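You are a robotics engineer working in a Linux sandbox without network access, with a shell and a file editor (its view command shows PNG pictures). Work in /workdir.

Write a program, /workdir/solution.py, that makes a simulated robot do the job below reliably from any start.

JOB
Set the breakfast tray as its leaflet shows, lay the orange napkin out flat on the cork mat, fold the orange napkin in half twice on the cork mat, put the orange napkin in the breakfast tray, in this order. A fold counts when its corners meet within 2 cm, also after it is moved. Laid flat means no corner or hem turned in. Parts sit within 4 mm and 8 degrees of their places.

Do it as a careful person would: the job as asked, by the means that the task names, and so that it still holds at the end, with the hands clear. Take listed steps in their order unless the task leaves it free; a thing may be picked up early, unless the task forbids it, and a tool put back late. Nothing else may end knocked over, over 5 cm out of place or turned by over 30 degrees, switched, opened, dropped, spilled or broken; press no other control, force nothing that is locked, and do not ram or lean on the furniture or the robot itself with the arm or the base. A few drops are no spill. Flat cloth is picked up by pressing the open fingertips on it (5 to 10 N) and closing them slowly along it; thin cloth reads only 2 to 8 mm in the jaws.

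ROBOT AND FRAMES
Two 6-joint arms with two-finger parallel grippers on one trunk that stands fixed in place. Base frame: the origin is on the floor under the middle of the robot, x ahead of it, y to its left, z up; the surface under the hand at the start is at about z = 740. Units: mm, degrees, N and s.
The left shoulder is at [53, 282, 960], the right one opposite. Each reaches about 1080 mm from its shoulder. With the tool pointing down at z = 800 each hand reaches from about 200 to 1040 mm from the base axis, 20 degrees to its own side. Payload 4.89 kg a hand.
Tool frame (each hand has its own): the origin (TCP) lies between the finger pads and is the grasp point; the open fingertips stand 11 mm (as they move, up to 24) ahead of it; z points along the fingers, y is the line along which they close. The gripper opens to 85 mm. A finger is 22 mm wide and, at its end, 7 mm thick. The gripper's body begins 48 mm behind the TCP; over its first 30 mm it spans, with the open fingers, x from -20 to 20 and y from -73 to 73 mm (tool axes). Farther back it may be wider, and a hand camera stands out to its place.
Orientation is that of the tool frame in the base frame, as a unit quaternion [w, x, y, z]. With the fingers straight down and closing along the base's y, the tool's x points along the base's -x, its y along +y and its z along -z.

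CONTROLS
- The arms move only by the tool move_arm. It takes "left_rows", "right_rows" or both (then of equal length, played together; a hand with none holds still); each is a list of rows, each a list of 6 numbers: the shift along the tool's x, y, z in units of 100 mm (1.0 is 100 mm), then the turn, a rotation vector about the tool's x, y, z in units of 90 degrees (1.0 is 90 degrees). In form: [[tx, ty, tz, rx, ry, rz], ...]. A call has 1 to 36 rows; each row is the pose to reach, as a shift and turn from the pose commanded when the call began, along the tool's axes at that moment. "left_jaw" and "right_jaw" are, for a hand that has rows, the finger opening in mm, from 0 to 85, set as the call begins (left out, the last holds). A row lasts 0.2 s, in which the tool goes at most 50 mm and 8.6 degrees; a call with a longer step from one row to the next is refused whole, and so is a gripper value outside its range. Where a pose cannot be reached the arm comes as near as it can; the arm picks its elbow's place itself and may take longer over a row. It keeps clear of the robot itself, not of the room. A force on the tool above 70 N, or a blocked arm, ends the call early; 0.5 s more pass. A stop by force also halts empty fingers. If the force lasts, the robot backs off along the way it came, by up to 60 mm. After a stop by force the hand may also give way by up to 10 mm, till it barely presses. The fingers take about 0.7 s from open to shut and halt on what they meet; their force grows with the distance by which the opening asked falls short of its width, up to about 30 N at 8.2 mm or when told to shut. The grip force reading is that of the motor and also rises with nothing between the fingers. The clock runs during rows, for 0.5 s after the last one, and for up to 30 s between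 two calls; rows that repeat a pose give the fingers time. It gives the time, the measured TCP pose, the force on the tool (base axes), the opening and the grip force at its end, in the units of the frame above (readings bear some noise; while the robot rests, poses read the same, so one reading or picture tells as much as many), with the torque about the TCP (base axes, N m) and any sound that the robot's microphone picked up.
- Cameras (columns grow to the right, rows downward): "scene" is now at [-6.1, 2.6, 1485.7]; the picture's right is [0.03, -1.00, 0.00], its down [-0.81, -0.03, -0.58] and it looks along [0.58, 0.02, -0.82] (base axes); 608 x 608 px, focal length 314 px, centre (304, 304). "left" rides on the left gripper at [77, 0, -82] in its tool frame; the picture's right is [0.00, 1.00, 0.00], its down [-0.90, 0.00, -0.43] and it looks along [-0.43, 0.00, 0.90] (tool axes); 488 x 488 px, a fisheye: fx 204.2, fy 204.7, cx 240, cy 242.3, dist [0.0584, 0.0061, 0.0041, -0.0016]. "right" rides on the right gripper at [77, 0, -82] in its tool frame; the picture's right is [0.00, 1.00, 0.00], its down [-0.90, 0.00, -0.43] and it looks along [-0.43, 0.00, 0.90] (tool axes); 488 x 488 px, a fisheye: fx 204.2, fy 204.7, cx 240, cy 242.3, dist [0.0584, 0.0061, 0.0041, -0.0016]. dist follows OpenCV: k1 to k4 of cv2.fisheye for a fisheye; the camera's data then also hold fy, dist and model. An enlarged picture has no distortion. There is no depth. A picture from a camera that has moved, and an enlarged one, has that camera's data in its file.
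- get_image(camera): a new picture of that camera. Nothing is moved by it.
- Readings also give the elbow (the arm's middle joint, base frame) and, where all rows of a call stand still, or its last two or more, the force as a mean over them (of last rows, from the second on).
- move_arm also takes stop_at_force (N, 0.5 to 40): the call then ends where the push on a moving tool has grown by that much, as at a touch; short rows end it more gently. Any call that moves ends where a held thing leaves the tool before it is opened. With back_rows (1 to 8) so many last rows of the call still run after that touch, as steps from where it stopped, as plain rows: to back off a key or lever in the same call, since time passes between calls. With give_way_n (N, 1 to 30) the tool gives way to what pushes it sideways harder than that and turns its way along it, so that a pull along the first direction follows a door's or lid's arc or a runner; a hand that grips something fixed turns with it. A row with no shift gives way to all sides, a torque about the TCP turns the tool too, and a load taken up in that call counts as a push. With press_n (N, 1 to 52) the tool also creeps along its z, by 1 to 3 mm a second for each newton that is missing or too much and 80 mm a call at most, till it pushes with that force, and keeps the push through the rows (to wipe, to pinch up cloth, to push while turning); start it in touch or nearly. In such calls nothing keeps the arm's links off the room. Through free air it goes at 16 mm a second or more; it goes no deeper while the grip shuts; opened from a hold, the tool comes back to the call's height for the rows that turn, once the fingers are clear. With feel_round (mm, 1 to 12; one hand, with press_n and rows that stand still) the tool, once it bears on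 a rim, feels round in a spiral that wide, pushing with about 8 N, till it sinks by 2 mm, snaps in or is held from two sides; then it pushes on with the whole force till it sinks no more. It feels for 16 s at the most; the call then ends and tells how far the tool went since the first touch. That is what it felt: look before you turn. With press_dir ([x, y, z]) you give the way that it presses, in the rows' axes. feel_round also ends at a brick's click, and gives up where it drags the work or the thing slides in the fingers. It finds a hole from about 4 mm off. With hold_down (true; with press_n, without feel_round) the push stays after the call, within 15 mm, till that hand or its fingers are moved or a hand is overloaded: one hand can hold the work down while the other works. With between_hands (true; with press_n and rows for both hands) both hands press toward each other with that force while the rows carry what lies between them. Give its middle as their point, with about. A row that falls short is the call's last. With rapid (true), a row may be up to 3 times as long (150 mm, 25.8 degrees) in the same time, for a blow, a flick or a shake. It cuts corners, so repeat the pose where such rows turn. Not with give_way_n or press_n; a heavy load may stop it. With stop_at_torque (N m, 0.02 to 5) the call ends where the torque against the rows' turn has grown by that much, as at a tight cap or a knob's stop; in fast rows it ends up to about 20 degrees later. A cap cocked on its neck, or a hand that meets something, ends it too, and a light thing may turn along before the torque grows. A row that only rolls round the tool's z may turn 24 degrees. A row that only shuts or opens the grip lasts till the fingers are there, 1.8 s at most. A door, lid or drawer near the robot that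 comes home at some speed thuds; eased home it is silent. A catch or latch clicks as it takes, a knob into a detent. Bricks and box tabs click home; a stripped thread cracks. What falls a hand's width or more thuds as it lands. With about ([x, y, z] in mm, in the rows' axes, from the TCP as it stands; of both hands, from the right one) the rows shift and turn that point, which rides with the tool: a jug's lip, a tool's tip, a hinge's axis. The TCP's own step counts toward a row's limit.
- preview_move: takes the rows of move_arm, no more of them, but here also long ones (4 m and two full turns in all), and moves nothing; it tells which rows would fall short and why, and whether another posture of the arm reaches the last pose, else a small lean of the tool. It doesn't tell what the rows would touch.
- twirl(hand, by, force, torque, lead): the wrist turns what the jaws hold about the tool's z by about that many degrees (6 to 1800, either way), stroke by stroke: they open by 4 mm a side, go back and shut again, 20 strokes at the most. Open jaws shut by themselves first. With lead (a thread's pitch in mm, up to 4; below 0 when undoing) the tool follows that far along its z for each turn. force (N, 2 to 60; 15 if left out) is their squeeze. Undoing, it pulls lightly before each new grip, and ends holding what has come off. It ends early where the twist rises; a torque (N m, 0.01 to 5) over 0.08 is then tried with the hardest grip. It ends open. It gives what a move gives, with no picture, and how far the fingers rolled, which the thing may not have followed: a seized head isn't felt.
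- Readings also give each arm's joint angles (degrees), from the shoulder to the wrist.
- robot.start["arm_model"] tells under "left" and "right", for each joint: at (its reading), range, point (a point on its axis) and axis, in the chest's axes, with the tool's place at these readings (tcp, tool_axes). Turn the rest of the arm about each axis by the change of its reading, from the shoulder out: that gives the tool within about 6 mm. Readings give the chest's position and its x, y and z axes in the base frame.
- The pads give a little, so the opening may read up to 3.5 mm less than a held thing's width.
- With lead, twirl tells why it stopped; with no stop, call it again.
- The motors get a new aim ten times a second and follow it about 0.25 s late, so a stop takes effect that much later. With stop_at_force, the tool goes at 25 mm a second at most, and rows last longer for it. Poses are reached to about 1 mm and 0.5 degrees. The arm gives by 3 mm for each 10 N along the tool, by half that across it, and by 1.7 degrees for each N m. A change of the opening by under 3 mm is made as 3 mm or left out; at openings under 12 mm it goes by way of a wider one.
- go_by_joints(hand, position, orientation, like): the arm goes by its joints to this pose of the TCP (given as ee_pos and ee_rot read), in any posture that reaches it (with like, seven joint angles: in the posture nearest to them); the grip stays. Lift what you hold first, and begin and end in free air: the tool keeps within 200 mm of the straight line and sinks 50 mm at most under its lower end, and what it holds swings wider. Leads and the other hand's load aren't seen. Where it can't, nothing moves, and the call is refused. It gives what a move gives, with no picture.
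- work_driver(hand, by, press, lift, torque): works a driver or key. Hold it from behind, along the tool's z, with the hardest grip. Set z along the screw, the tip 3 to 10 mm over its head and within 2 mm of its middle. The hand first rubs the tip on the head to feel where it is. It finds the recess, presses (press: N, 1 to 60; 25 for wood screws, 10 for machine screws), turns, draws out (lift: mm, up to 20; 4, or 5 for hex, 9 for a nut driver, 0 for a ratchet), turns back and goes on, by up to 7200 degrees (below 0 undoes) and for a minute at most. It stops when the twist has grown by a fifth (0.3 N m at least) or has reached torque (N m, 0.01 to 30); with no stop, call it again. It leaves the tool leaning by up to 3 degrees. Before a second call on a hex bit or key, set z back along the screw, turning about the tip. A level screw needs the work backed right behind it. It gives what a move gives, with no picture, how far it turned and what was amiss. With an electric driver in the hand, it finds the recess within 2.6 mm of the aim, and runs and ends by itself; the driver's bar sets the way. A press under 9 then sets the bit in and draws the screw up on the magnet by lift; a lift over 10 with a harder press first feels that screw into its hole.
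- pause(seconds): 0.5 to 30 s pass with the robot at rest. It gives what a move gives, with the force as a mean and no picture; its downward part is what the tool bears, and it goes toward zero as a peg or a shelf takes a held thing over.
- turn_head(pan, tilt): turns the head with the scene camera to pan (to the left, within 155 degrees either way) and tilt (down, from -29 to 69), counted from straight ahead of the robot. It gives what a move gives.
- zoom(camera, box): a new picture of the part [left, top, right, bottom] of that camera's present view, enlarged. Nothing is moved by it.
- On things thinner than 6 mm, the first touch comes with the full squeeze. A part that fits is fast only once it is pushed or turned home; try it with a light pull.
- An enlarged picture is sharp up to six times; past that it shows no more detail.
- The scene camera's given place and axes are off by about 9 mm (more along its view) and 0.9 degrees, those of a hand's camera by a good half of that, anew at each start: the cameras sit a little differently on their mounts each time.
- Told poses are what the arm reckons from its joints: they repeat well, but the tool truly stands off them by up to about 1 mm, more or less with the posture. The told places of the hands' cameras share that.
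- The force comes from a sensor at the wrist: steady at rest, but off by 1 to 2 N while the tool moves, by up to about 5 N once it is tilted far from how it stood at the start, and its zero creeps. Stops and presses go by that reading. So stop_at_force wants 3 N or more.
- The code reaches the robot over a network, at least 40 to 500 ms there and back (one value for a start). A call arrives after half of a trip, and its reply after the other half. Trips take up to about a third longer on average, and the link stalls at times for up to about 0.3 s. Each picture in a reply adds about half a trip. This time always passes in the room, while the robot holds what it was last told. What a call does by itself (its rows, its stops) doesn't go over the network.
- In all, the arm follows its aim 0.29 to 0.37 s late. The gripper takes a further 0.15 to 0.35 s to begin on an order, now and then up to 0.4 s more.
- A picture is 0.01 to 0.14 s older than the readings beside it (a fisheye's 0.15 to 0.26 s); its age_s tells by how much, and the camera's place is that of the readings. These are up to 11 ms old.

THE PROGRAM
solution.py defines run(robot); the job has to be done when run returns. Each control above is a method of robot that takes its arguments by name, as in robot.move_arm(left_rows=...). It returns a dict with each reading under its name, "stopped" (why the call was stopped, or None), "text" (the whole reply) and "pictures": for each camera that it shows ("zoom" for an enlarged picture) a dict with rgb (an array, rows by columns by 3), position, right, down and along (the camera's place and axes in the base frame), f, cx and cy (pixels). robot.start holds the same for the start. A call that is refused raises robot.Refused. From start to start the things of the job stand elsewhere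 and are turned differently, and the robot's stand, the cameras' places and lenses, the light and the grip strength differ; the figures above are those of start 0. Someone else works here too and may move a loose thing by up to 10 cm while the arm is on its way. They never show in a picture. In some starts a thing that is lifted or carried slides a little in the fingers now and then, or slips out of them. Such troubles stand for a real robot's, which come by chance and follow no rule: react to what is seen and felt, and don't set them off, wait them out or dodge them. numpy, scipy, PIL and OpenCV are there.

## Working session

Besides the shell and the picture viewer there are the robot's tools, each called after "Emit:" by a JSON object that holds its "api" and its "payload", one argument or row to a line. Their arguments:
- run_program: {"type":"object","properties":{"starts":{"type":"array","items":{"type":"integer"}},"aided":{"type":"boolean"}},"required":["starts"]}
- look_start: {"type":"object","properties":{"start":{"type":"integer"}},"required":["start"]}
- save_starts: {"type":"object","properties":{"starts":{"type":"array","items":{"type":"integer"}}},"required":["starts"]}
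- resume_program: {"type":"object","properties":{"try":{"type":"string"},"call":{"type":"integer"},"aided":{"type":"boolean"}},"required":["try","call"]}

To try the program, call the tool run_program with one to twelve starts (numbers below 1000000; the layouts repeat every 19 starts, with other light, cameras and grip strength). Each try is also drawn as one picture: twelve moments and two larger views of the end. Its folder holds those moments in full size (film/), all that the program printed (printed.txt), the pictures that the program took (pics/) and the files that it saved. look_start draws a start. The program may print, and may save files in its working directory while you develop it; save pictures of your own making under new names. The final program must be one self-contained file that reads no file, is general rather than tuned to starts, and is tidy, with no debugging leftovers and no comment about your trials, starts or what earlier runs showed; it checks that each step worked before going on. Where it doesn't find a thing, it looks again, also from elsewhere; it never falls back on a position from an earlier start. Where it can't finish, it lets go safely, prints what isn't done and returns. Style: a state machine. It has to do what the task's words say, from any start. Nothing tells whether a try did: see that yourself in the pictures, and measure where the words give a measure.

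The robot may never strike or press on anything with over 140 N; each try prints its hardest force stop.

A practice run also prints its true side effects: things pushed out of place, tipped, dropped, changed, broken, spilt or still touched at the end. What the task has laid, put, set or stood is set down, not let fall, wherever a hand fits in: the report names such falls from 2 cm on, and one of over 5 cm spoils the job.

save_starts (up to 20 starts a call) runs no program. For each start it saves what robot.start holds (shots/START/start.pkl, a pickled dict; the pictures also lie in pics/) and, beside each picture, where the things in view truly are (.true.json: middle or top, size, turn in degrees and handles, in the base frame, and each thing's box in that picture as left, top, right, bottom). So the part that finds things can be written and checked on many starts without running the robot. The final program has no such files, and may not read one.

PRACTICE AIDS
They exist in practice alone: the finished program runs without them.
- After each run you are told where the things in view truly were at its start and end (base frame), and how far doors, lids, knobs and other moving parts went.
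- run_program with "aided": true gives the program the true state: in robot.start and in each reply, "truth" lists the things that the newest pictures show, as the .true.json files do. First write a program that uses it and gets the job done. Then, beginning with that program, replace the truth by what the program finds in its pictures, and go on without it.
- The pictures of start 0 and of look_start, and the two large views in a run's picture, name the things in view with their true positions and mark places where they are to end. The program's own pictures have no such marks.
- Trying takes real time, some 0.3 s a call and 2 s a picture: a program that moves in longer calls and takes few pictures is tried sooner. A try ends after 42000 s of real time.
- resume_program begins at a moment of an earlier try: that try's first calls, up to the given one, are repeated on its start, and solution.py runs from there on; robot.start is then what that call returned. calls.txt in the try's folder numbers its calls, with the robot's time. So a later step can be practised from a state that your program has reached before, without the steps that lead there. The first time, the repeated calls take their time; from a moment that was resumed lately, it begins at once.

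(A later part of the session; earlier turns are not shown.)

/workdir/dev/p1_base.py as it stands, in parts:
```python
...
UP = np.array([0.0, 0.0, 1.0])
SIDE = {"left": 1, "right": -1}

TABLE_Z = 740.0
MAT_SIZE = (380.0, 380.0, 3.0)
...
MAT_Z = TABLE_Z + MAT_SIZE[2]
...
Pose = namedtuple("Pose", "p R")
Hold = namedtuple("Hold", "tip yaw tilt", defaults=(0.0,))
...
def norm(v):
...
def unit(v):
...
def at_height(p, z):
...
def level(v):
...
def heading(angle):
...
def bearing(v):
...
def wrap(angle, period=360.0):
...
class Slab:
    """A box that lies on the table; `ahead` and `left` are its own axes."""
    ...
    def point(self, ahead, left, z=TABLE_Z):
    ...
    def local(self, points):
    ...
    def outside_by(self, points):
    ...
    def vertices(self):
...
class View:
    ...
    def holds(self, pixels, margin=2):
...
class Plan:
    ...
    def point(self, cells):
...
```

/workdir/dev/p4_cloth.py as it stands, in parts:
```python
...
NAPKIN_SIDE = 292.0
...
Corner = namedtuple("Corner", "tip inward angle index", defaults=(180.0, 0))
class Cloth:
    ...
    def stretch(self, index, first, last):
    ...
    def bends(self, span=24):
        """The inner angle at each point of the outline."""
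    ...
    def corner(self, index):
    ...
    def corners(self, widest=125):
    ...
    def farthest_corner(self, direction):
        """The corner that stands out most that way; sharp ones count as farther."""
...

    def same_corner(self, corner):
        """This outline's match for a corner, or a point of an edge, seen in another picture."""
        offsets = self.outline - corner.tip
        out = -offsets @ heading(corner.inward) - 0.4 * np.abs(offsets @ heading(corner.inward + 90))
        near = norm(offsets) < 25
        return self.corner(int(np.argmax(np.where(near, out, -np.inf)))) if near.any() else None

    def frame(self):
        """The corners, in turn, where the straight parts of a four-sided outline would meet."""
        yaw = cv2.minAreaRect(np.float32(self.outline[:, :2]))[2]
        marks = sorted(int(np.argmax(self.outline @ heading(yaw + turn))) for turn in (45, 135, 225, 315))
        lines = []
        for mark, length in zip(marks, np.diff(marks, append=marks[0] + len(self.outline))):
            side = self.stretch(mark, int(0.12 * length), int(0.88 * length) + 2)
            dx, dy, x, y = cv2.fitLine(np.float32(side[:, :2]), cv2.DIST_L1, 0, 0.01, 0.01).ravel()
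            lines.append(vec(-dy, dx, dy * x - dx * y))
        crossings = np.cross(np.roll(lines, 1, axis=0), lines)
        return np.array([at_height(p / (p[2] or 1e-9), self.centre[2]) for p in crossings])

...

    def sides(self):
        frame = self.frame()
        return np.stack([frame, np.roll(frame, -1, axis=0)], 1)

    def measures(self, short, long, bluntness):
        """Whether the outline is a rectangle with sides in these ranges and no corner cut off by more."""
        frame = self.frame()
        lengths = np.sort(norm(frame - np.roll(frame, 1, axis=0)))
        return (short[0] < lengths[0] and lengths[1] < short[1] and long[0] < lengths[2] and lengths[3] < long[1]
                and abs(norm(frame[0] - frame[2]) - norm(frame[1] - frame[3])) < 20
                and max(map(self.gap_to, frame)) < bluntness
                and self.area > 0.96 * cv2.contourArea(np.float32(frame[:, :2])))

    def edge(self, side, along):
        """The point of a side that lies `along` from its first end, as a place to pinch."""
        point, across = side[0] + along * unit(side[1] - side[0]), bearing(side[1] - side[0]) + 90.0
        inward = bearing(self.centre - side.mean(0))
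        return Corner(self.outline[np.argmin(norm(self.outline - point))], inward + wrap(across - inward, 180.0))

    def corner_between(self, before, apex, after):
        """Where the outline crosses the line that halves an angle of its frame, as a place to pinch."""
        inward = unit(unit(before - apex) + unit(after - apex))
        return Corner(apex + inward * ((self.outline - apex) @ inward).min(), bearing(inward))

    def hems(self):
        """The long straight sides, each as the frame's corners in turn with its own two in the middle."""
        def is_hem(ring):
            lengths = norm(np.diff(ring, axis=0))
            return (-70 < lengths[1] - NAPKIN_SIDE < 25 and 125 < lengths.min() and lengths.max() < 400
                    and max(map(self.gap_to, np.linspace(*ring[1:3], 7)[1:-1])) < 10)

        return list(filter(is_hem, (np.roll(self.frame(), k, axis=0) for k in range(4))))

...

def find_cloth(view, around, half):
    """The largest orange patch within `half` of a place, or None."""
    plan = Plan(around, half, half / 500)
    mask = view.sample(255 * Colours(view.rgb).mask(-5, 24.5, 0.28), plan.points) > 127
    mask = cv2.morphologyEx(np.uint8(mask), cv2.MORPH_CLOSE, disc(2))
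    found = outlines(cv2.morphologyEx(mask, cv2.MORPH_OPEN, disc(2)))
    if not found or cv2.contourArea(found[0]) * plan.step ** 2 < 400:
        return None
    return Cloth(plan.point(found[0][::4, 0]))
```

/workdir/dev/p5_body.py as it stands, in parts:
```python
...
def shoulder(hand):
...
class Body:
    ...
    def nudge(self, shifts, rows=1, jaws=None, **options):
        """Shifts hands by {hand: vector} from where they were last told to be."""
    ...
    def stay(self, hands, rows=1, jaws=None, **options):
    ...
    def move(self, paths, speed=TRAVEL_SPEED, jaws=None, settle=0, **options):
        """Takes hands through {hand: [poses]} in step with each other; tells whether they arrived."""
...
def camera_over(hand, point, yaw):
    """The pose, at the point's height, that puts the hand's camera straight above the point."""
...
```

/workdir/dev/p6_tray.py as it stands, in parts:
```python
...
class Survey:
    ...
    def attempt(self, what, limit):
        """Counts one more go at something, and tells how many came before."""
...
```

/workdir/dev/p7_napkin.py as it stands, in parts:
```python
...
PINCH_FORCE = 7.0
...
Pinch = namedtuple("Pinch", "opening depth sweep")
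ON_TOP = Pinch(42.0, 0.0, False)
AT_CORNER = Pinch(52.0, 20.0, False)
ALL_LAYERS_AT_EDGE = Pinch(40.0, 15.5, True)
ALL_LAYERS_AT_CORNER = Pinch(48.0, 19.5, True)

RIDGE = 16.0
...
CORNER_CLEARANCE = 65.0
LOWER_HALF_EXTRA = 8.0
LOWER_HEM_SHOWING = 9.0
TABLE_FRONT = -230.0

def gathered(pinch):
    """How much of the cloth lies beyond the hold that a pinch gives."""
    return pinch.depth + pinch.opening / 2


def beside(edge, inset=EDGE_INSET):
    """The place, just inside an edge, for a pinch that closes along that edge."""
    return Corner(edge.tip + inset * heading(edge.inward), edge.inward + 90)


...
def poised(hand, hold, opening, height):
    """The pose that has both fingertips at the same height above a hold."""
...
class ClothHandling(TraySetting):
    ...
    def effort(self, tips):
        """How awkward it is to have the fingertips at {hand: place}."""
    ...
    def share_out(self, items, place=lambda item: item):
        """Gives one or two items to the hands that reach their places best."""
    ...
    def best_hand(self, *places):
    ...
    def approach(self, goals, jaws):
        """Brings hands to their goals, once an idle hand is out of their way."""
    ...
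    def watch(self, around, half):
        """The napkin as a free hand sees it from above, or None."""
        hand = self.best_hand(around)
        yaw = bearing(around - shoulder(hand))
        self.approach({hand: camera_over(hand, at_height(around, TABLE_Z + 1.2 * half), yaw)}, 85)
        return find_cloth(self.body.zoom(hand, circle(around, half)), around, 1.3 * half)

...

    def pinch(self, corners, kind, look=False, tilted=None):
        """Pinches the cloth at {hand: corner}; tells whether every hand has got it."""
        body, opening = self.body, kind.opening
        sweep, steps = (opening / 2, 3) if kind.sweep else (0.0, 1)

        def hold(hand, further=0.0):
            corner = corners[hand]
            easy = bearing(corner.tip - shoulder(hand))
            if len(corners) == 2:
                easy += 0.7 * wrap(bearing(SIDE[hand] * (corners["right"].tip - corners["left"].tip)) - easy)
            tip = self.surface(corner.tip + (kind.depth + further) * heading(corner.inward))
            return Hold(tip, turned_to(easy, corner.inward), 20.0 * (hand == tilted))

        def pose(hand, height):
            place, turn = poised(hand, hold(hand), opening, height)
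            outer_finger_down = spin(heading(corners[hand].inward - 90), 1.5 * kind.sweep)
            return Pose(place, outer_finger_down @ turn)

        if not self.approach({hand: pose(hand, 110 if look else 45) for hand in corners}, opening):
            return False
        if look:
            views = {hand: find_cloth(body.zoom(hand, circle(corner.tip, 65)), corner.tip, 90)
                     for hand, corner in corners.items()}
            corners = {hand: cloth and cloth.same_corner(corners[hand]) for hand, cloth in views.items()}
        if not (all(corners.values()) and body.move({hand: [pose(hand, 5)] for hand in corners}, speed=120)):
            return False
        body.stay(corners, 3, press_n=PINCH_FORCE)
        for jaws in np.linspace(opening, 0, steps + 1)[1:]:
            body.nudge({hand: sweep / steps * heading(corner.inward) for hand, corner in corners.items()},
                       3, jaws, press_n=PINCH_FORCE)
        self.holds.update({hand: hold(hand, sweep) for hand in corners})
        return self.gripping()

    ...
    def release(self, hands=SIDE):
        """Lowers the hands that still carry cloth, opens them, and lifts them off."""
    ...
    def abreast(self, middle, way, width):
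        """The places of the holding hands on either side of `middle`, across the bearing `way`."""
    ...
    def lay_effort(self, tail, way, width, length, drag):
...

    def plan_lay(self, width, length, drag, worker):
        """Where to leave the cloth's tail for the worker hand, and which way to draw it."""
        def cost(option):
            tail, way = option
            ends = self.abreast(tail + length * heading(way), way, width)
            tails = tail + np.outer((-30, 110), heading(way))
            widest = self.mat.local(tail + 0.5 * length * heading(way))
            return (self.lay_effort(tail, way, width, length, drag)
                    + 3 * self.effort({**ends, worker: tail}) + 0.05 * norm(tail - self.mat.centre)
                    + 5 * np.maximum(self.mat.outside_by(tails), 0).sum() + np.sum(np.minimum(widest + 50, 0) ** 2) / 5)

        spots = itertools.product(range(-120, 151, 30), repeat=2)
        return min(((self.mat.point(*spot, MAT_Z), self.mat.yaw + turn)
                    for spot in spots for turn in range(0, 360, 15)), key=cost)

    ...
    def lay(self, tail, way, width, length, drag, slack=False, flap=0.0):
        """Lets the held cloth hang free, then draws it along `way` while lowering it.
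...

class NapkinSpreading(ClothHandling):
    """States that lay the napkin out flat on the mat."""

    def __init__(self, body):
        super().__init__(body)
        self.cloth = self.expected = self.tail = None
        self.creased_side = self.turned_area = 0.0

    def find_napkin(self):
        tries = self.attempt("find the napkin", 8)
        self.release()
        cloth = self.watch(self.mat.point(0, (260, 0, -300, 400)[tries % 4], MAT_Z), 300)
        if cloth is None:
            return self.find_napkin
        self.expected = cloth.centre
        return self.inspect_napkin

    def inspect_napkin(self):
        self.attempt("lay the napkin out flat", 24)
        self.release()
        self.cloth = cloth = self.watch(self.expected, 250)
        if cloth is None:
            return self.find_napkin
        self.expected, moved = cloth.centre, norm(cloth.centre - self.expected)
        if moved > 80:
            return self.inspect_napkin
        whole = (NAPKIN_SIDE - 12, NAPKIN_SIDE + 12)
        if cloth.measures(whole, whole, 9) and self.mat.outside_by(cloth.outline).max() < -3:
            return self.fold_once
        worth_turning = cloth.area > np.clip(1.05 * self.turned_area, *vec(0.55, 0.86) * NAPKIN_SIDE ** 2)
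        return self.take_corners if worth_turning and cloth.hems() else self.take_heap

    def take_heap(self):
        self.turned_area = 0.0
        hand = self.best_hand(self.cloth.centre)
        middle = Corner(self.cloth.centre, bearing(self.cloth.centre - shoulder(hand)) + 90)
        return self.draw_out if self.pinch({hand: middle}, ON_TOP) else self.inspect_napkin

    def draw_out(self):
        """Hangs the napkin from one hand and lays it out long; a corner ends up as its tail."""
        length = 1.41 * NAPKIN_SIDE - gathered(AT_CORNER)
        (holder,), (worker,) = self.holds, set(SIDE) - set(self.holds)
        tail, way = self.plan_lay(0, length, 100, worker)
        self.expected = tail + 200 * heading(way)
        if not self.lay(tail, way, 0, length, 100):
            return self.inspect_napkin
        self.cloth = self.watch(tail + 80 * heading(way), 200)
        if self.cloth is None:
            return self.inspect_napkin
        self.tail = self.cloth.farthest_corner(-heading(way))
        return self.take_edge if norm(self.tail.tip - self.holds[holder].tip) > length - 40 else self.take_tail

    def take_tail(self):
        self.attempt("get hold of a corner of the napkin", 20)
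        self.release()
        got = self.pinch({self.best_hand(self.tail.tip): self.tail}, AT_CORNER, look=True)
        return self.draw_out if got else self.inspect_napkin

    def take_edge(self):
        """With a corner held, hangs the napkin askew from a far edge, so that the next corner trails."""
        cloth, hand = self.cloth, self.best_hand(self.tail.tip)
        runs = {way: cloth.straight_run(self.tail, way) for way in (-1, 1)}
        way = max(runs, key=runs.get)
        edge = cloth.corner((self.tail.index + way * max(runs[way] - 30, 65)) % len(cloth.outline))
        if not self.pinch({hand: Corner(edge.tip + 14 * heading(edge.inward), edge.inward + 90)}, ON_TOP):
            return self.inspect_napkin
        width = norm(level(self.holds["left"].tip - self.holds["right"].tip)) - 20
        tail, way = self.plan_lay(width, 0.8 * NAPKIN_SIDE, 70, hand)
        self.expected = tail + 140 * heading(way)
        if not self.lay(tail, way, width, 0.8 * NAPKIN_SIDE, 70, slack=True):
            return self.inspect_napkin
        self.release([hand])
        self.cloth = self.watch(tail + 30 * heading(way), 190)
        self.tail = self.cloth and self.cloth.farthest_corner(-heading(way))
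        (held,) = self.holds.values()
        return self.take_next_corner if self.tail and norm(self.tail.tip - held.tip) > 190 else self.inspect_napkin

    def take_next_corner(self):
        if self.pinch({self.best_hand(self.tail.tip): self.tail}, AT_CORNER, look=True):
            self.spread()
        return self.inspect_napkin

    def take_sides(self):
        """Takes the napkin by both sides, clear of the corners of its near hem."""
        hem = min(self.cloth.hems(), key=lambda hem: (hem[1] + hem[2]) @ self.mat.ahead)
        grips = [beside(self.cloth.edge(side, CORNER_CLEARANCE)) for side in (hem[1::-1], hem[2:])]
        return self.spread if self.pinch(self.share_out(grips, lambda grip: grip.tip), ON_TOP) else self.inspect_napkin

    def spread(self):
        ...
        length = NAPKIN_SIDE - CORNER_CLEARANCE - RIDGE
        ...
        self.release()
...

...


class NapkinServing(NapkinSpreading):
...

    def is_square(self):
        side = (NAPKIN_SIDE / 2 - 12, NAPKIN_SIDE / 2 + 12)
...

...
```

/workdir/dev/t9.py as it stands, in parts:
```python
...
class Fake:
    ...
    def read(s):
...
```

View /workdir/pics/m.png

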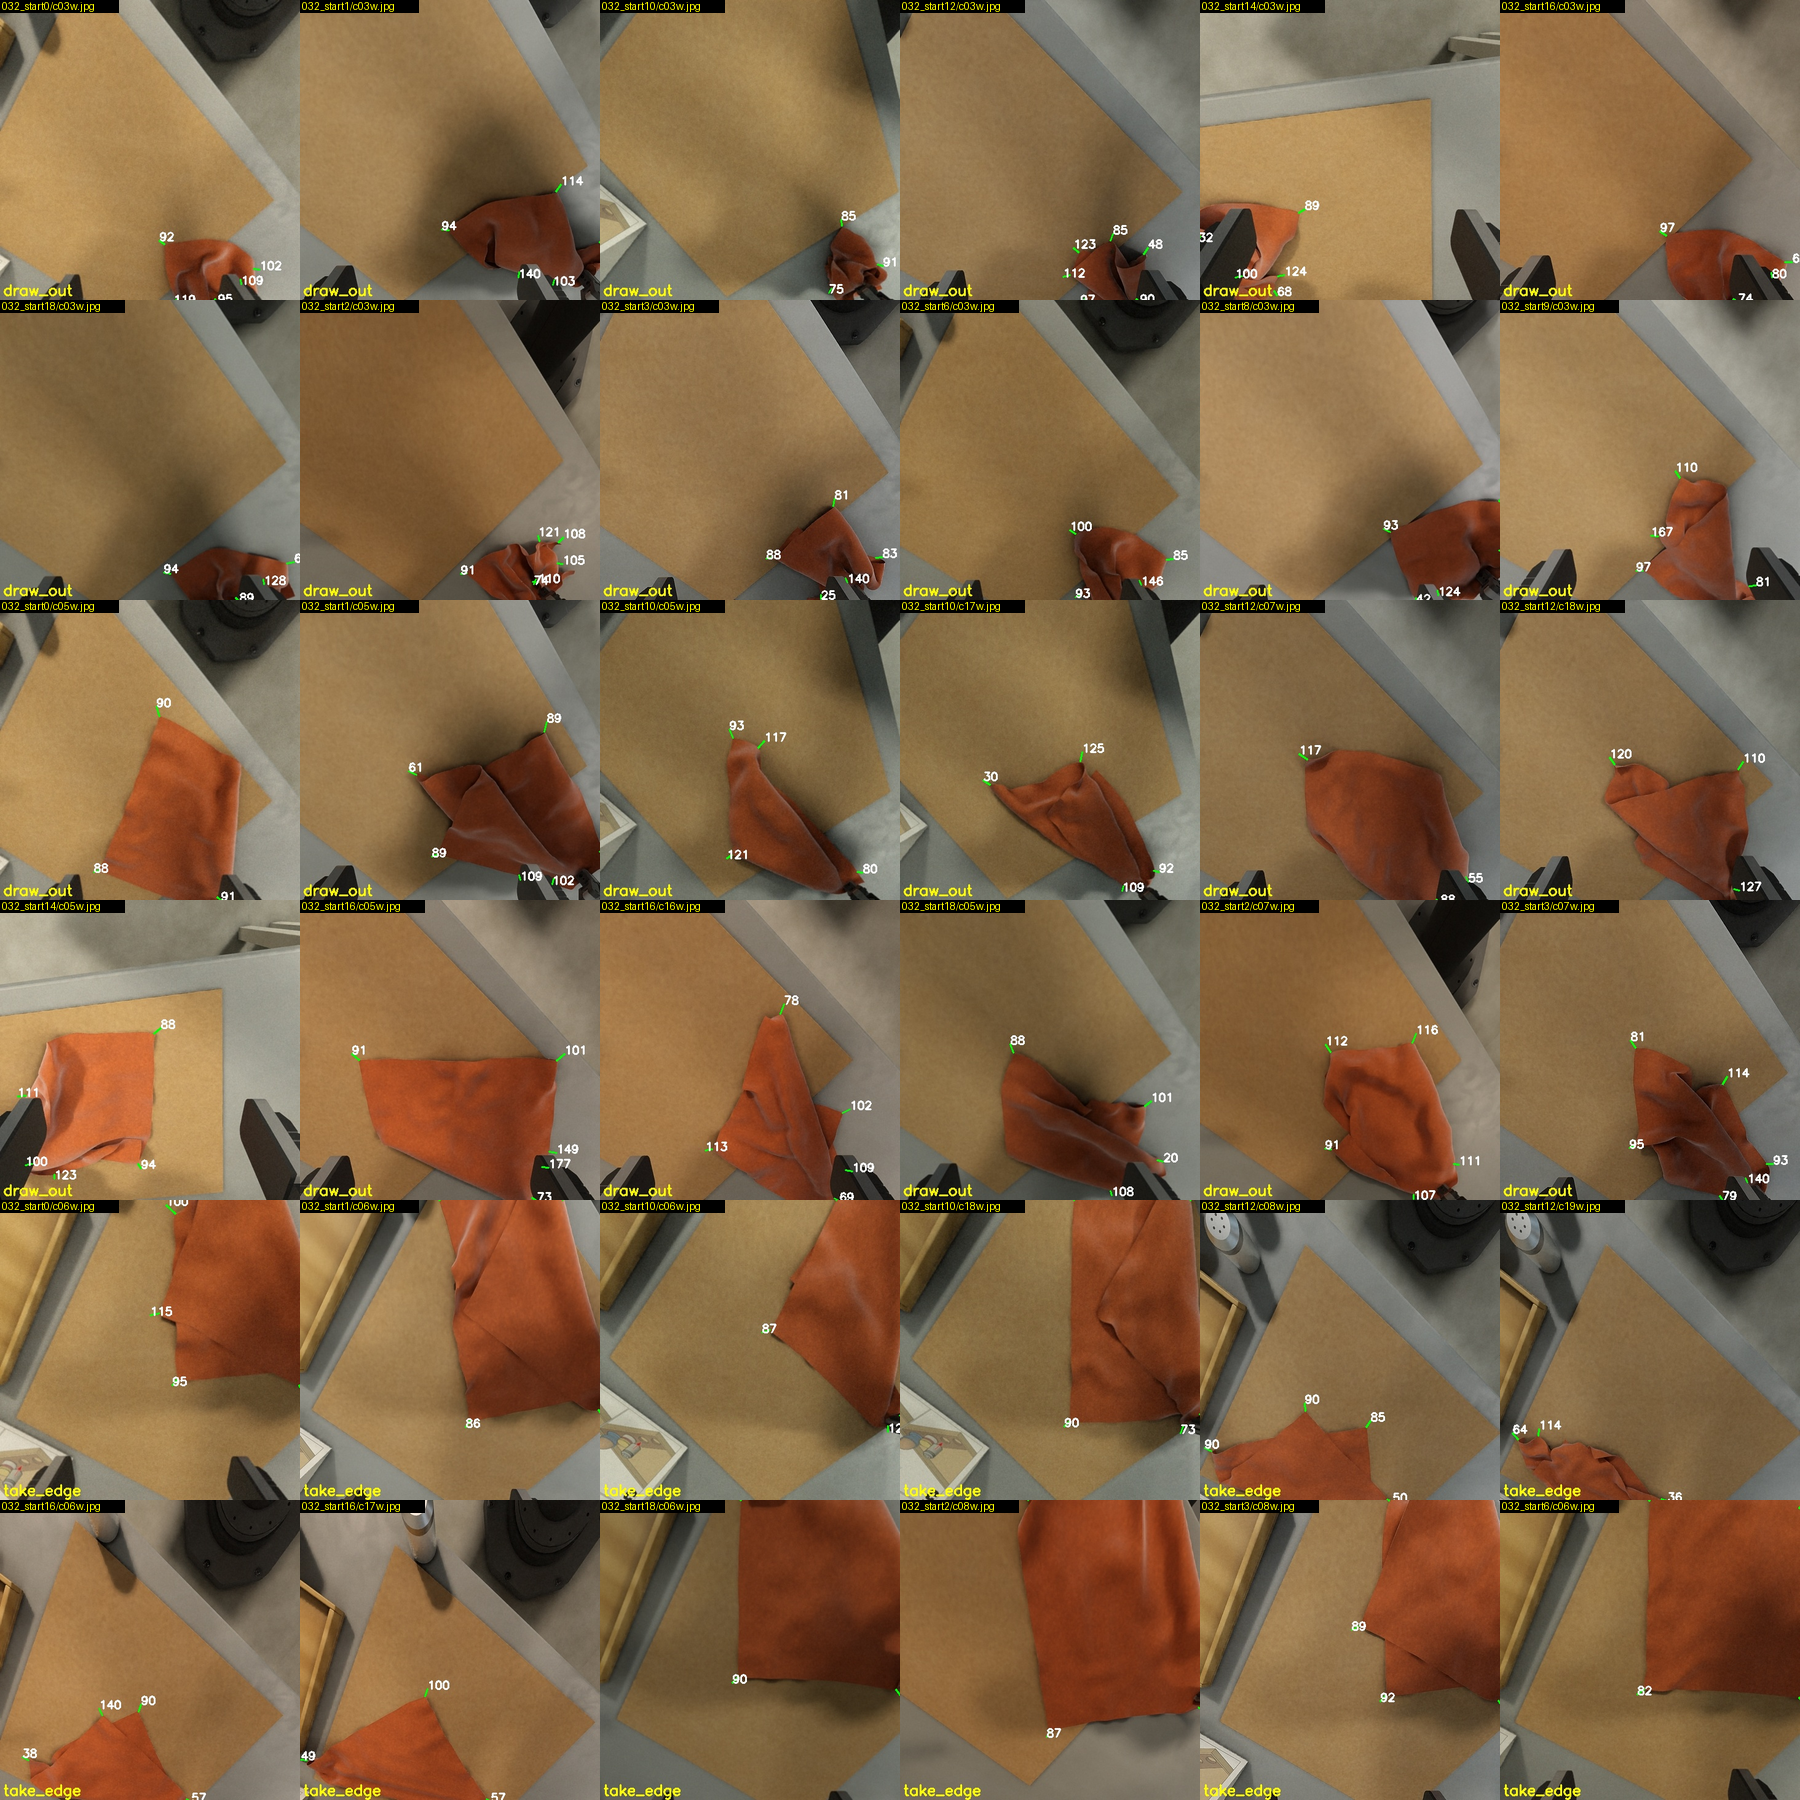

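```bash
cd /workdir/dev; python3 - <<'P'
s=open('p4_cloth.py').read()
a=s.index('    def same_corner'); b=s.index('    def frame')
s=s[:a]+'''    def along_from(self, corner, distance):
        """The point of the outline that far on from a corner."""
        index = (corner.index + int(distance)) % len(self.outline)
        first, *_, last = near = self.stretch(index, -25, 25)
        return Corner(near[10:-10].mean(0), bearing(last - first) + 90, self.bends(32)[index], index)

    def sides_by_hem(self, facing, depth):
        """Both sides' points at a depth from a whole, straight hem that faces roughly that way; or None."""
        turns = facing + np.arange(-60, 61)
        reach = heading(turns) @ self.outline.T
        depths = reach.max(1, keepdims=True) - reach
        best = np.argmax(np.maximum(14 - depths, 0).sum(1))
        hem = depths[best][depths[best] < 14]
        near = depths[best] - np.median(hem) < depth
        ends = [self.along_from(self.corner(index), 0) for index in np.flatnonzero(near != np.roll(near, 1))]
        if len(hem) < 0.65 * NAPKIN_SIDE or len(ends) != 2:
            return None
        square = all(abs(wrap(end.inward - turns[best] - 90, 180.0)) < 22 for end in ends)
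        return ends if square and -32 < norm(ends[0].tip - ends[1].tip) - NAPKIN_SIDE < 22 else None

'''+s[b:]
a=s.index('    def hems(self'); b=s.index('\ndef find_cloth')
s=s[:a].rstrip()+'\n\n'+s[b:]
a=s.index('    def edge(self'); b=s.index('    def corner_between')
s=s[:a]+'''    def middles(self):
        """The middles of the four sides, in turn."""
        def middle(first, last):
            nearby = self.outline[np.argsort(norm(self.outline - (first + last) / 2))[:40]].mean(0)
            inward = bearing(last - first) + 90
            return Corner((first + last) / 2 + (nearby - first) @ heading(inward) * heading(inward), inward)

        frame = self.frame()
        return list(map(middle, frame, np.roll(frame, -1, axis=0)))

'''+s[b:]
a=s.index('    def sides(self'); b=s.index('    def measures')
s=s[:a]+s[b:]
open('p4_cloth.py','w').write(s)

s=open('p7_napkin.py').read()
s=s.replace('''        yaw = bearing(around - shoulder(hand))
        self.approach({hand: camera_over(hand, at_height(around, TABLE_Z + 1.2 * half), yaw)}, 85)
''','''        eye = around + sum(60 * unit(around - hold.tip) for hold in self.holds.values())
        self.approach({hand: camera_over(hand, at_height(eye, TABLE_Z + 1.2 * half), bearing(eye - shoulder(hand)))}, 85)
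''')
s=s.replace("def pinch(self, corners, kind, look=False, tilted=None):","def pinch(self, corners, kind=ON_TOP, tilted=None):")
a=s.index('        if not self.approach({hand: pose(hand, 110'); b=s.index('        self.holds.update({hand: hold(hand, sweep)')
s=s[:a]+'''        if not (self.approach({hand: pose(hand, 45) for hand in corners}, opening)
                and body.move({hand: [pose(hand, 5)] for hand in corners}, speed=120)):
            return False
        body.stay(corners, 3, press_n=PINCH_FORCE)
        step = {hand: sweep / 3 * heading(corner.inward) for hand, corner in corners.items()}
        for share in (2 / 3, 1 / 3) if kind.sweep else (1 / 3,):
            body.nudge(step, 3, share * opening, press_n=PINCH_FORCE)
        body.nudge(step, 3, 0)
'''+s[b:]
s=s.replace("        sweep, steps = (opening / 2, 3) if kind.sweep else (0.0, 1)\n","        sweep = kind.sweep * opening / 2\n")
s=s.replace("AT_CORNER = Pinch(52.0, 20.0, False)\nALL_LAYERS_AT_EDGE = Pinch(40.0, 15.5, True)\n","")
a=s.index('def gathered('); b=s.index('def beside(')
s=s[:a]+s[b:]
s=s.replace("def plan_lay(self, width, length, drag, worker):","def plan_lay(self, width, length, drag, worker, turns):")
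s=s.replace("for spot in spots for turn in range(0, 360, 15)), key=cost)","for spot in spots for turn in turns), key=cost)")
a=s.index('class NapkinSpreading'); b=s.index('    def is_square')
s=s[:a]+'''class NapkinSpreading(ClothHandling):
    """States that lay the napkin out flat on the mat. They pinch clear of its corners, which would stay creased."""

    def __init__(self, body):
        super().__init__(body)
        self.cloth = self.expected = self.tail = self.worker = self.length = None

    def find_napkin(self):
        tries = self.attempt("find the napkin", 8)
        self.release()
        cloth = self.watch(self.mat.point(0, (260, 0, -300, 400)[tries % 4], MAT_Z), 300)
        if cloth is None:
            return self.find_napkin
        self.expected = cloth.centre
        return self.inspect_napkin

    def near_sides(self):
        return self.cloth.sides_by_hem(self.mat.yaw + 180, CORNER_CLEARANCE)

    def inspect_napkin(self):
        self.attempt("lay the napkin out flat", 30)
        self.release()
        self.cloth = cloth = self.watch(self.expected, 250)
        if cloth is None:
            return self.find_napkin
        self.expected, moved = cloth.centre, norm(cloth.centre - self.expected)
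        if moved > 80:
            return self.inspect_napkin
        whole = (NAPKIN_SIDE - 12, NAPKIN_SIDE + 12)
        if cloth.measures(whole, whole, 9):
            return self.fold_once if self.mat.outside_by(cloth.outline).max() < -3 else self.slide_back
        return self.take_sides if self.near_sides() else self.take_heap

    def take_heap(self):
        self.length = 0.9 * NAPKIN_SIDE
        hand = self.best_hand(self.cloth.centre)
        middle = Corner(self.cloth.centre, bearing(self.cloth.centre - shoulder(hand)) + 90)
        return self.draw_out if self.pinch({hand: middle}) else self.inspect_napkin

    def draw_out(self):
        """Hangs the napkin from one hand and lays it out long; a corner ends up as its tail."""
        (holder,), (self.worker,) = self.holds, set(SIDE) - set(self.holds)
        tail, way = self.plan_lay(0, self.length, 100, self.worker, range(0, 360, 15))
        self.expected = tail + 0.55 * self.length * heading(way)
        self.cloth = self.lay(tail, way, 0, self.length, 100) and self.watch(tail + 100 * heading(way), 200)
        if not self.cloth:
            return self.inspect_napkin
        self.tail = self.cloth.farthest_corner(-heading(way))
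        if norm(self.tail.tip - self.holds[holder].tip) < NAPKIN_SIDE:
            self.release()
            self.worker = self.best_hand(self.tail.tip, self.mat.point(0, 300))
        return self.take_edge

    def take_edge(self):
        """Pinches the straighter of the two edges that meet at the tail."""
        self.attempt("get hold of an edge of the napkin", 20)
        self.length = 1.18 * NAPKIN_SIDE
        edges = [self.cloth.along_from(self.tail, way * CORNER_CLEARANCE) for way in (-1, 1)]
        edge, other = sorted(edges, key=lambda edge: abs(edge.angle - 180) - norm(edge.tip - self.tail.tip)
                             - 0.1 * edge.tip @ self.mat.ahead + 50 * (abs(self.mat.outside_by(edge.tip)) < 30))
        if not self.pinch({self.worker: beside(edge, 13)}):
            return self.inspect_napkin
        if (edge.tip - other.tip) @ self.mat.ahead > 0:
            self.worker = OTHER[self.worker]
        return self.lay_across if len(self.holds) == 2 else self.draw_out

    def lay_across(self):
        """Stretches the napkin between both hands, and lays it down with its tail toward the robot."""
        width, length = norm(level(self.holds["left"].tip - self.holds["right"].tip)) - 20, 0.8 * NAPKIN_SIDE
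        tail, way = self.plan_lay(width, length, 70, self.worker, range(-45, 46, 15))
        self.expected = tail + length / 2 * heading(way)
        if not self.lay(tail, way, width, length, 70, slack=True):
            return self.inspect_napkin
        self.release([self.worker])
        self.cloth = self.watch(self.expected, 230)
        if not self.cloth or self.near_sides():
            return self.inspect_napkin
        self.tail = self.cloth.farthest_corner(-heading(way - 25 * SIDE[self.worker]))
        return self.take_next_edge

    def take_next_edge(self):
        """Moves the free hand on to the edge on its own side of the tail."""
        if self.attempt("work along the napkin's edges", 24) % 5 == 4:
            return self.inspect_napkin
        hand, self.worker = self.worker, OTHER[self.worker]
        edge = self.cloth.along_from(self.tail, -SIDE[hand] * CORNER_CLEARANCE)
        return self.lay_across if self.pinch({hand: beside(edge, 10)}) else self.inspect_napkin

    def take_sides(self):
        grips = self.share_out([beside(edge) for edge in self.near_sides()], lambda grip: grip.tip)
        return self.spread if self.pinch(grips) else self.inspect_napkin

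    def spread(self):
        """Lays the napkin toward the robot, so that the flap in front of the hands unfolds over the table's edge."""
        length = NAPKIN_SIDE - CORNER_CLEARANCE - RIDGE
        width = norm(self.holds["left"].tip - self.holds["right"].tip) - 8
        tail = self.mat.point(TABLE_FRONT - 25 + length, 0, MAT_Z)
        self.expected = self.mat.point(-80, 0, MAT_Z)
        if not self.lay(tail, self.mat.yaw + 180, width, length, 90, slack=True, flap=40):
            return self.inspect_napkin
        self.release(self.share_out([self.mat.point(100, 0, MAT_Z)]))
        self.cloth = self.watch(self.expected, 220)
        if not self.cloth or self.mat.local(self.cloth.outline)[:, 0].max() < TABLE_FRONT + 0.55 * NAPKIN_SIDE:
            return self.draw_out
        self.release()
        return self.slide_back

    def slide_back(self):
        """Presses on the napkin near its far hem, and slides it to the middle of the mat."""
        body = self.body
        hem = max(self.cloth.middles(), key=lambda middle: middle.tip @ self.mat.ahead)
        start, end = hem.tip - 40 * self.mat.ahead, self.mat.point(NAPKIN_SIDE / 2 - 40, 0, MAT_Z)
        hand = self.best_hand(start, end)
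        hold = Hold(start, self.mat.yaw)
        last = poised(hand, hold._replace(tip=end), 85, 3)
        first = Pose(last.p + start - end, last.R)
        if self.approach({hand: Pose(first.p + 40 * UP, first.R)}, 85) and body.move({hand: [first]}, 120):
            body.stay([hand], 2, press_n=4)
            body.nudge({hand: end - start}, 16, press_n=4)
            body.nudge({hand: 30 * UP}, 2)
        self.expected = self.mat.point(0, 0, MAT_Z)
        return self.inspect_napkin


class NapkinServing(NapkinSpreading):
    """States that fold the napkin and put it in the tray."""

    def __init__(self, body):
        super().__init__(body)
        self.closed_side = None

    def fold(self, edges, lower_extra, rate, tilted=None):
        """Pinches up both ends of a fold line, and lays the two hanging halves down on each other.

        rate(middle, way) tells how badly a place suits the next step. Gives the way that the fold faces.
        """
        across, half = edges["left"].tip - edges["right"].tip, NAPKIN_SIDE / 2

        def laying(middle, way):
            return middle - half / 2 * heading(way), way, norm(across), half - RIDGE, 70

        def cost(option):
            margin = self.mat.outside_by(Slab((half, norm(across), 0), *option[0][:2], option[1]).vertices()).max()
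            return self.lay_effort(*laying(*option)) + rate(*option) + 0.2 * margin + 100 * max(margin + 22, 0)

        spots = itertools.product(range(-80, 81, 20), repeat=2)
        self.expected, way = min(((self.mat.point(*spot, MAT_Z), self.mat.yaw + turn)
                                  for spot in spots for turn in range(0, 360, 15)), key=cost)
        leading = bearing(across) - 90 * np.sign(self.abreast(np.zeros(3), way, 2)["left"] @ heading(way + 90))
        grips = {hand: Corner(edge.tip - lower_extra / 2 * heading(leading), leading) for hand, edge in edges.items()}
        if self.pinch(grips, tilted=tilted):
            self.lay(*laying(self.expected, way))
        self.release()
        self.cloth = self.watch(self.expected, norm(across) / 2 + 80)
        return way

    def fold_once(self):
        def rate(middle, way):
            return 3 * self.effort(self.abreast(middle - 20 * heading(way), way + 90, NAPKIN_SIDE / 2 + 40))

        middles, half = [beside(middle) for middle in self.cloth.middles()], NAPKIN_SIDE / 2
        edges = min((self.share_out(line, lambda edge: edge.tip) for line in (middles[0::2], middles[1::2])),
                    key=lambda edges: self.effort({hand: edge.tip for hand, edge in edges.items()}))
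        self.closed_side = heading(self.fold(edges, LOWER_HALF_EXTRA + LOWER_HEM_SHOWING,
                                             lambda middle, way: rate(middle, way) + 300 * heading(way) @ self.mat.left))
        folded = self.cloth and self.cloth.measures((half - 9, half + 12), (NAPKIN_SIDE - 11, NAPKIN_SIDE + 16), 14)
        return self.fold_twice if folded else self.inspect_napkin

    def fold_twice(self):
        """Folds the strip; at the hems a tilted hand presses on the lower layer, which shows there."""
        def rate(middle, way):
            return self.effort({"right": middle + 100 * heading(way)}) + 300 * heading(way) @ self.mat.left

        hem, *_, fold = sorted(self.cloth.middles(), key=lambda middle: middle.tip @ self.closed_side)
        edges = self.share_out([beside(hem, 14), beside(fold)], lambda edge: edge.tip)
        at_hem, at_fold = edges
        way = self.fold(edges, LOWER_HALF_EXTRA, rate, tilted=at_hem)
        self.closed_side = heading(way + 45 * SIDE[at_fold])
        return self.serve if self.is_square() else self.inspect_napkin

'''+s[b:]
open('p7_napkin.py','w').write(s)
s=open('p1_base.py').read()
s=s.replace('SIDE = {"left": 1, "right": -1}\n','SIDE = {"left": 1, "right": -1}\nOTHER = {"left": "right", "right": "left"}\n')
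open('p1_base.py','w').write(s)
P
cat t9.py tl.py; cat p3_parts.py
```

```text
exec(open('/workdir/dev/tl.py').read())
class Fake:
    def __init__(s):
        s.P={h:Pose(vec(600,300*SIDE[h],1050),tool_down(0)) for h in SIDE}; s.o=dict.fromkeys(SIDE,85.); s.start=s.read(); s.bad=0; s.lean=0
    def read(s):
        r={'head pan, tilt':[0,0],'stopped':None}
        for h,p in s.P.items():
            r[h+'_ee_pos']=p.p; r[h+'_ee_rot']=np.roll(Rotation.from_matrix(p.R).as_quat(),1); r[h+'_opening']=s.o[h]; r[h+'_gripper_force']=20
        return r
    def move_arm(s,**k):
        for h in SIDE:
            if h+'_rows' in k:
                p=last=s.P[h]
                for r in np.array(k[h+'_rows']):
                    q=Pose(p.p+p.R@r[:3]*100,p.R@Rotation.from_rotvec(r[3:]*np.pi/2).as_matrix())
                    assert norm(q.p-last.p)<50.01 and turn_between(q,last)<8.6
                    s.bad+=not reaches(h,q); last=q; s.lean=max(s.lean,np.degrees(np.arccos(min(1,-q.R[2,2]))))
                s.P[h]=q
                if h+'_jaw' in k: s.o[h]=max(2,k[h+'_jaw'])
        return s.read()
def rect(c,a,b,yaw): return Cloth(np.array([Slab((1,1,1),c[0],c[1],yaw).point(i*a/2,j*b/2,MAT_Z) for i,j in ((1,1),(-1,1),(-1,-1),(1,-1))]))
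for m in ((463,125,0),(613,-25,0),(713,125,0),(813,175,0),(663,-486,-45)):
    f=Fake(); j=NapkinServing(Body(f)); j.mat=Slab(MAT_SIZE,*m); j.tray=Slab(TRAY_SIZE,*j.mat.point(25,-385)[:2],m[2]); j.facing=.7*m[2]; print(m)
    for hs,w,l,n,d in 0*((['left'],0,366,'right',100),(['right'],0,366,'left',100),(SIDE,290,234,'left',70),(SIDE,290,234,'right',70)):
        j.holds=dict.fromkeys(hs); t0=time.time(); tail,way=j.plan_lay(w,l,d,n)
        print('  ',len(hs),n,j.mat.local(tail).round(),way-m[2],end=';')
    j.holds={}; print()
    _lay=j.lay
    def lay(*a,**k): print('   lay',j.mat.local(a[0]).round(),a[1]-m[2],end=''); return _lay(*a,**k)
    j.lay=lay; _p=j.pinch; j.pinch=lambda c,k,look=False:_p(c,k)
    j.cloth=rect(j.mat.point(-15,0),292,292,m[2])
    for st,w in ((j.take_corners,None),(j.inspect_napkin,lambda c,h:rect(c,292,292,j.creased_side)),(j.fold_once,lambda c,h:rect(c,146,292,bearing(j.closed_side))),(j.fold_twice,None),(j.check_square,lambda c,h:rect(c,146,146,m[2])),(j.serve,None),(j.check_served,lambda c,h:rect(c,146,146,m[2]+45))):
        j.watch=w; f.bad=f.lean=0; n=st(); print('  ',st.__name__,'->',n and n.__name__,'bad',f.bad,'lean',int(f.lean),j.mat.local(j.expected).round())
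import pickle,time,glob,json,sys,os
for f in sorted(glob.glob('/workdir/dev/p[1-8]_*.py')): exec(compile(open(f).read(),f,'exec'))
np.set_printoptions(precision=1, suppress=True, linewidth=200)
def T(truth,n,key='centre'): return next(t for t in truth if t['name']==n and key in t)
def loadpic(f):
    p={k:(np.array(v) if isinstance(v,list) else v) for k,v in json.load(open(f[:-4]+'.json')).items()}; p['rgb']=cv2.imread(f)[...,::-1].copy(); return p
def grid(ims,cols,out='/workdir/pics/m.png',size=None):
    if size: ims=[cv2.resize(i,(size,size*i.shape[0]//i.shape[1]),interpolation=cv2.INTER_AREA) for i in ims]
    ims=list(ims)+[np.zeros_like(ims[0])]*(-len(ims)%cols)
    cv2.imwrite(out,np.vstack([np.hstack(ims[i:i+cols]) for i in range(0,len(ims),cols)])[...,::-1])
# ------------------------------------------------------------------- parts

# tips: the fingertips' height over the part's foot; hole: its place along the rack;
# seat: the height of its foot over the tray's floor. The order is the leaflet's.
Part = namedtuple("Part", "name kind tips hole seat")
PARTS = (
    Part("egg cup", "cup", 26.0, 80.5, 0.0),
    Part("boiled egg", "egg", 22.0, 80.5, 22.0),
    Part("jam jar", "jar", 22.0, 22.5, 0.0),
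    Part("salt pot", "pot", 25.0, -31.5, 0.0),
    Part("pepper pot", "pot", 25.0, -84.0, 0.0),
)
RACK_LINE = -119.0
RACK_DEPTH = 10.0

# mark: the height of the round feature by which a thing is found; hues: that feature's colour.
Shape = namedtuple("Shape", "radius height mark hues")
SHAPES = {
    "cup": Shape(24.0, 46.0, 46.0, (195, 235, 0.35)),
    "egg": Shape(20.4, 54.0, 27.0, (19, 31.5, 0.25)),
    "jar": Shape(19.5, 45.0, 45.0, (43, 58, 0.3)),
    "pot": Shape(16.0, 56.0, 56.0, None),
}
CAP_HOLES_RADIUS = 5.6

Thing = namedtuple("Thing", "kind foot")


def seat_of(part, tray):
    return tray.point(part.hole, RACK_LINE, TRAY_FLOOR_Z + part.seat)


def feature_vertices(kind, foot):
    """The egg's shell, or the top rim of any other thing."""
    shape = SHAPES[kind]
    if kind == "egg":
        a = np.linspace(0.0, np.pi, 21)
        profile = zip(shape.radius * np.sin(a) * (1 + 0.04 * np.cos(a)), shape.mark * (1 - np.cos(a)))
    else:
        profile = [(shape.radius, shape.height), (shape.radius, shape.height - (7 if kind == "jar" else 1))]
    return np.vstack([circle(foot + z * UP, radius, 36) for radius, z in profile])


def band_kernel(inner, outer, step):
    cells = np.arange(-int(outer / step), int(outer / step) + 1) * step
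    radius = np.hypot(*np.meshgrid(cells, cells))
    band = np.float32((radius >= inner) & (radius <= outer))
    return band / band.sum()


def band_mean(image, inner, outer, step):
    return cv2.filter2D(np.float32(image), -1, band_kernel(inner, outer, step))


def peaks(score, plan, least, count):
    """The best few places of a score map, at least 25 mm apart."""
    score = score.copy()
    for _ in range(count):
        _, best, _, cell = cv2.minMaxLoc(score)
        if best < least:
            return
        yield plan.point(cell)
        cv2.circle(score, cell, int(25 / plan.step), 0, -1)


def feature_image(colours, kind):
    if kind == "jar":
        return colours.image[..., 1] - colours.image[..., 2]
    return -colours.warmth if kind == "cup" else colours.warmth


def find_coloured(view, colours, kind, around, half):
    """The foot of the cup, egg or jar that stands on the level of `around`, or None."""
    shape = SHAPES[kind]
    plan = Plan(around + shape.mark * UP, half, 2.0)
    mask = view.sample(colours.mask(*shape.hues), plan.points)
    score = (band_mean(mask, 0, 0.9 * shape.radius, plan.step)
             - band_mean(mask, 1.25 * shape.radius, 1.7 * shape.radius, plan.step))
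    image = feature_image(colours, kind)
    for place in peaks(score, plan, 0.55, 3):
        xy, seen = fit_outlines(lambda x: [(view, image, feature_vertices(kind, at_height(x, around[2])))],
                                place[:2], vec(10, 10), (5, 2, 0.7))
        if seen[0] > 0.6:
            return at_height(xy, around[2])
    return None


def find_pots(view, colours, around, half):
    """The feet of the pots on the level of `around`, known by the six holes in their caps."""
    shade = -np.log(colours.light + 10)
    plan = Plan(around + SHAPES["pot"].mark * UP, half, 0.7)
    x, y = np.meshgrid(*[np.arange(-12, 13) * plan.step] * 2)
    pattern = np.exp(-(np.hypot(x, y) - CAP_HOLES_RADIUS) ** 2 / 1.5 + 6j * np.arctan2(y, x))
    pattern /= np.abs(pattern).sum()
    top = view.sample(shade, plan.points)
    score = np.hypot(cv2.filter2D(top, -1, pattern.real), cv2.filter2D(top, -1, pattern.imag))
    rim = circle(np.zeros(3), CAP_HOLES_RADIUS, 72)
    feet = []
    for place in peaks(score, plan, 0.02, 30):
        centres = Plan(place, 1.0, 0.1).points.reshape(-1, 3)
        rings = view.sample(shade, centres[:, None] + rim).reshape(-1, 6, 12)
        holes = rings - np.roll(rings, 6, axis=2)
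        centre, phase = np.unravel_index(np.argmax(holes.mean(1)), (len(centres), 12))
        depths = holes[centre, :, phase]
        if depths.min() > max(0.06, 0.45 * depths.mean()):
            feet.append(at_height(centres[centre], around[2]))
    return feet[:2]


def find_things(view, around, half, kinds=tuple(SHAPES)):
    """The things that stand upright on the level of `around`, within `half` of it."""
    colours = Colours(view.rgb)
    things = []
    for kind in kinds:
        feet = (find_pots(view, colours, around, half) if kind == "pot"
                else [find_coloured(view, colours, kind, around, half)])
        things += [Thing(kind, foot) for foot in feet if foot is not None]
    return things


def nearest(things, kind, place, within):
    """The foot of the thing of this kind that is nearest to `place`, or None."""
    feet = [thing.foot for thing in things if thing.kind == kind and norm(level(thing.foot - place)) < within]
    return min(feet, key=lambda foot: norm(foot - place), default=None)


def triangulate(sightings):
    """The point nearest to the rays [(view, a point on the ray)]."""
    rays = [unit(point - view.position) for view, point in sightings]
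    across = [np.eye(3) - np.outer(ray, ray) for ray in rays]
    return np.linalg.solve(sum(across), sum(a @ point for a, (_, point) in zip(across, sightings)))


def paleness(view, foot):
    """How light the side of a pot looks beside the table around it."""
    light = Colours(view.rgb).light
    facing = bearing(view.position - foot)
    wall = [foot + SHAPES["pot"].radius * heading(facing + turn) + z * UP
            for turn in range(-30, 31, 10) for z in range(8, 33, 4)]
    table = np.percentile(view.sample(light, circle(foot, 45)), 65)
    return float(np.median(view.sample(light, np.array(wall))) / table)


def finger_room(foot, yaw, opening, others, tray):
    """The least gap between the open fingers around `foot` and the other things."""
    marks = np.array([foot + a * heading(yaw) + side * (opening / 2 + b) * heading(yaw + 90.0)
                      for a in (-11, 0, 11) for b in (0, 13) for side in (-1, 1)])
    gaps = [norm((marks - other.foot)[:, :2]).min() - SHAPES[other.kind].radius for other in others]
    return min(gaps + [np.abs(tray.outside_by(marks) + 4).min() + 2])
```

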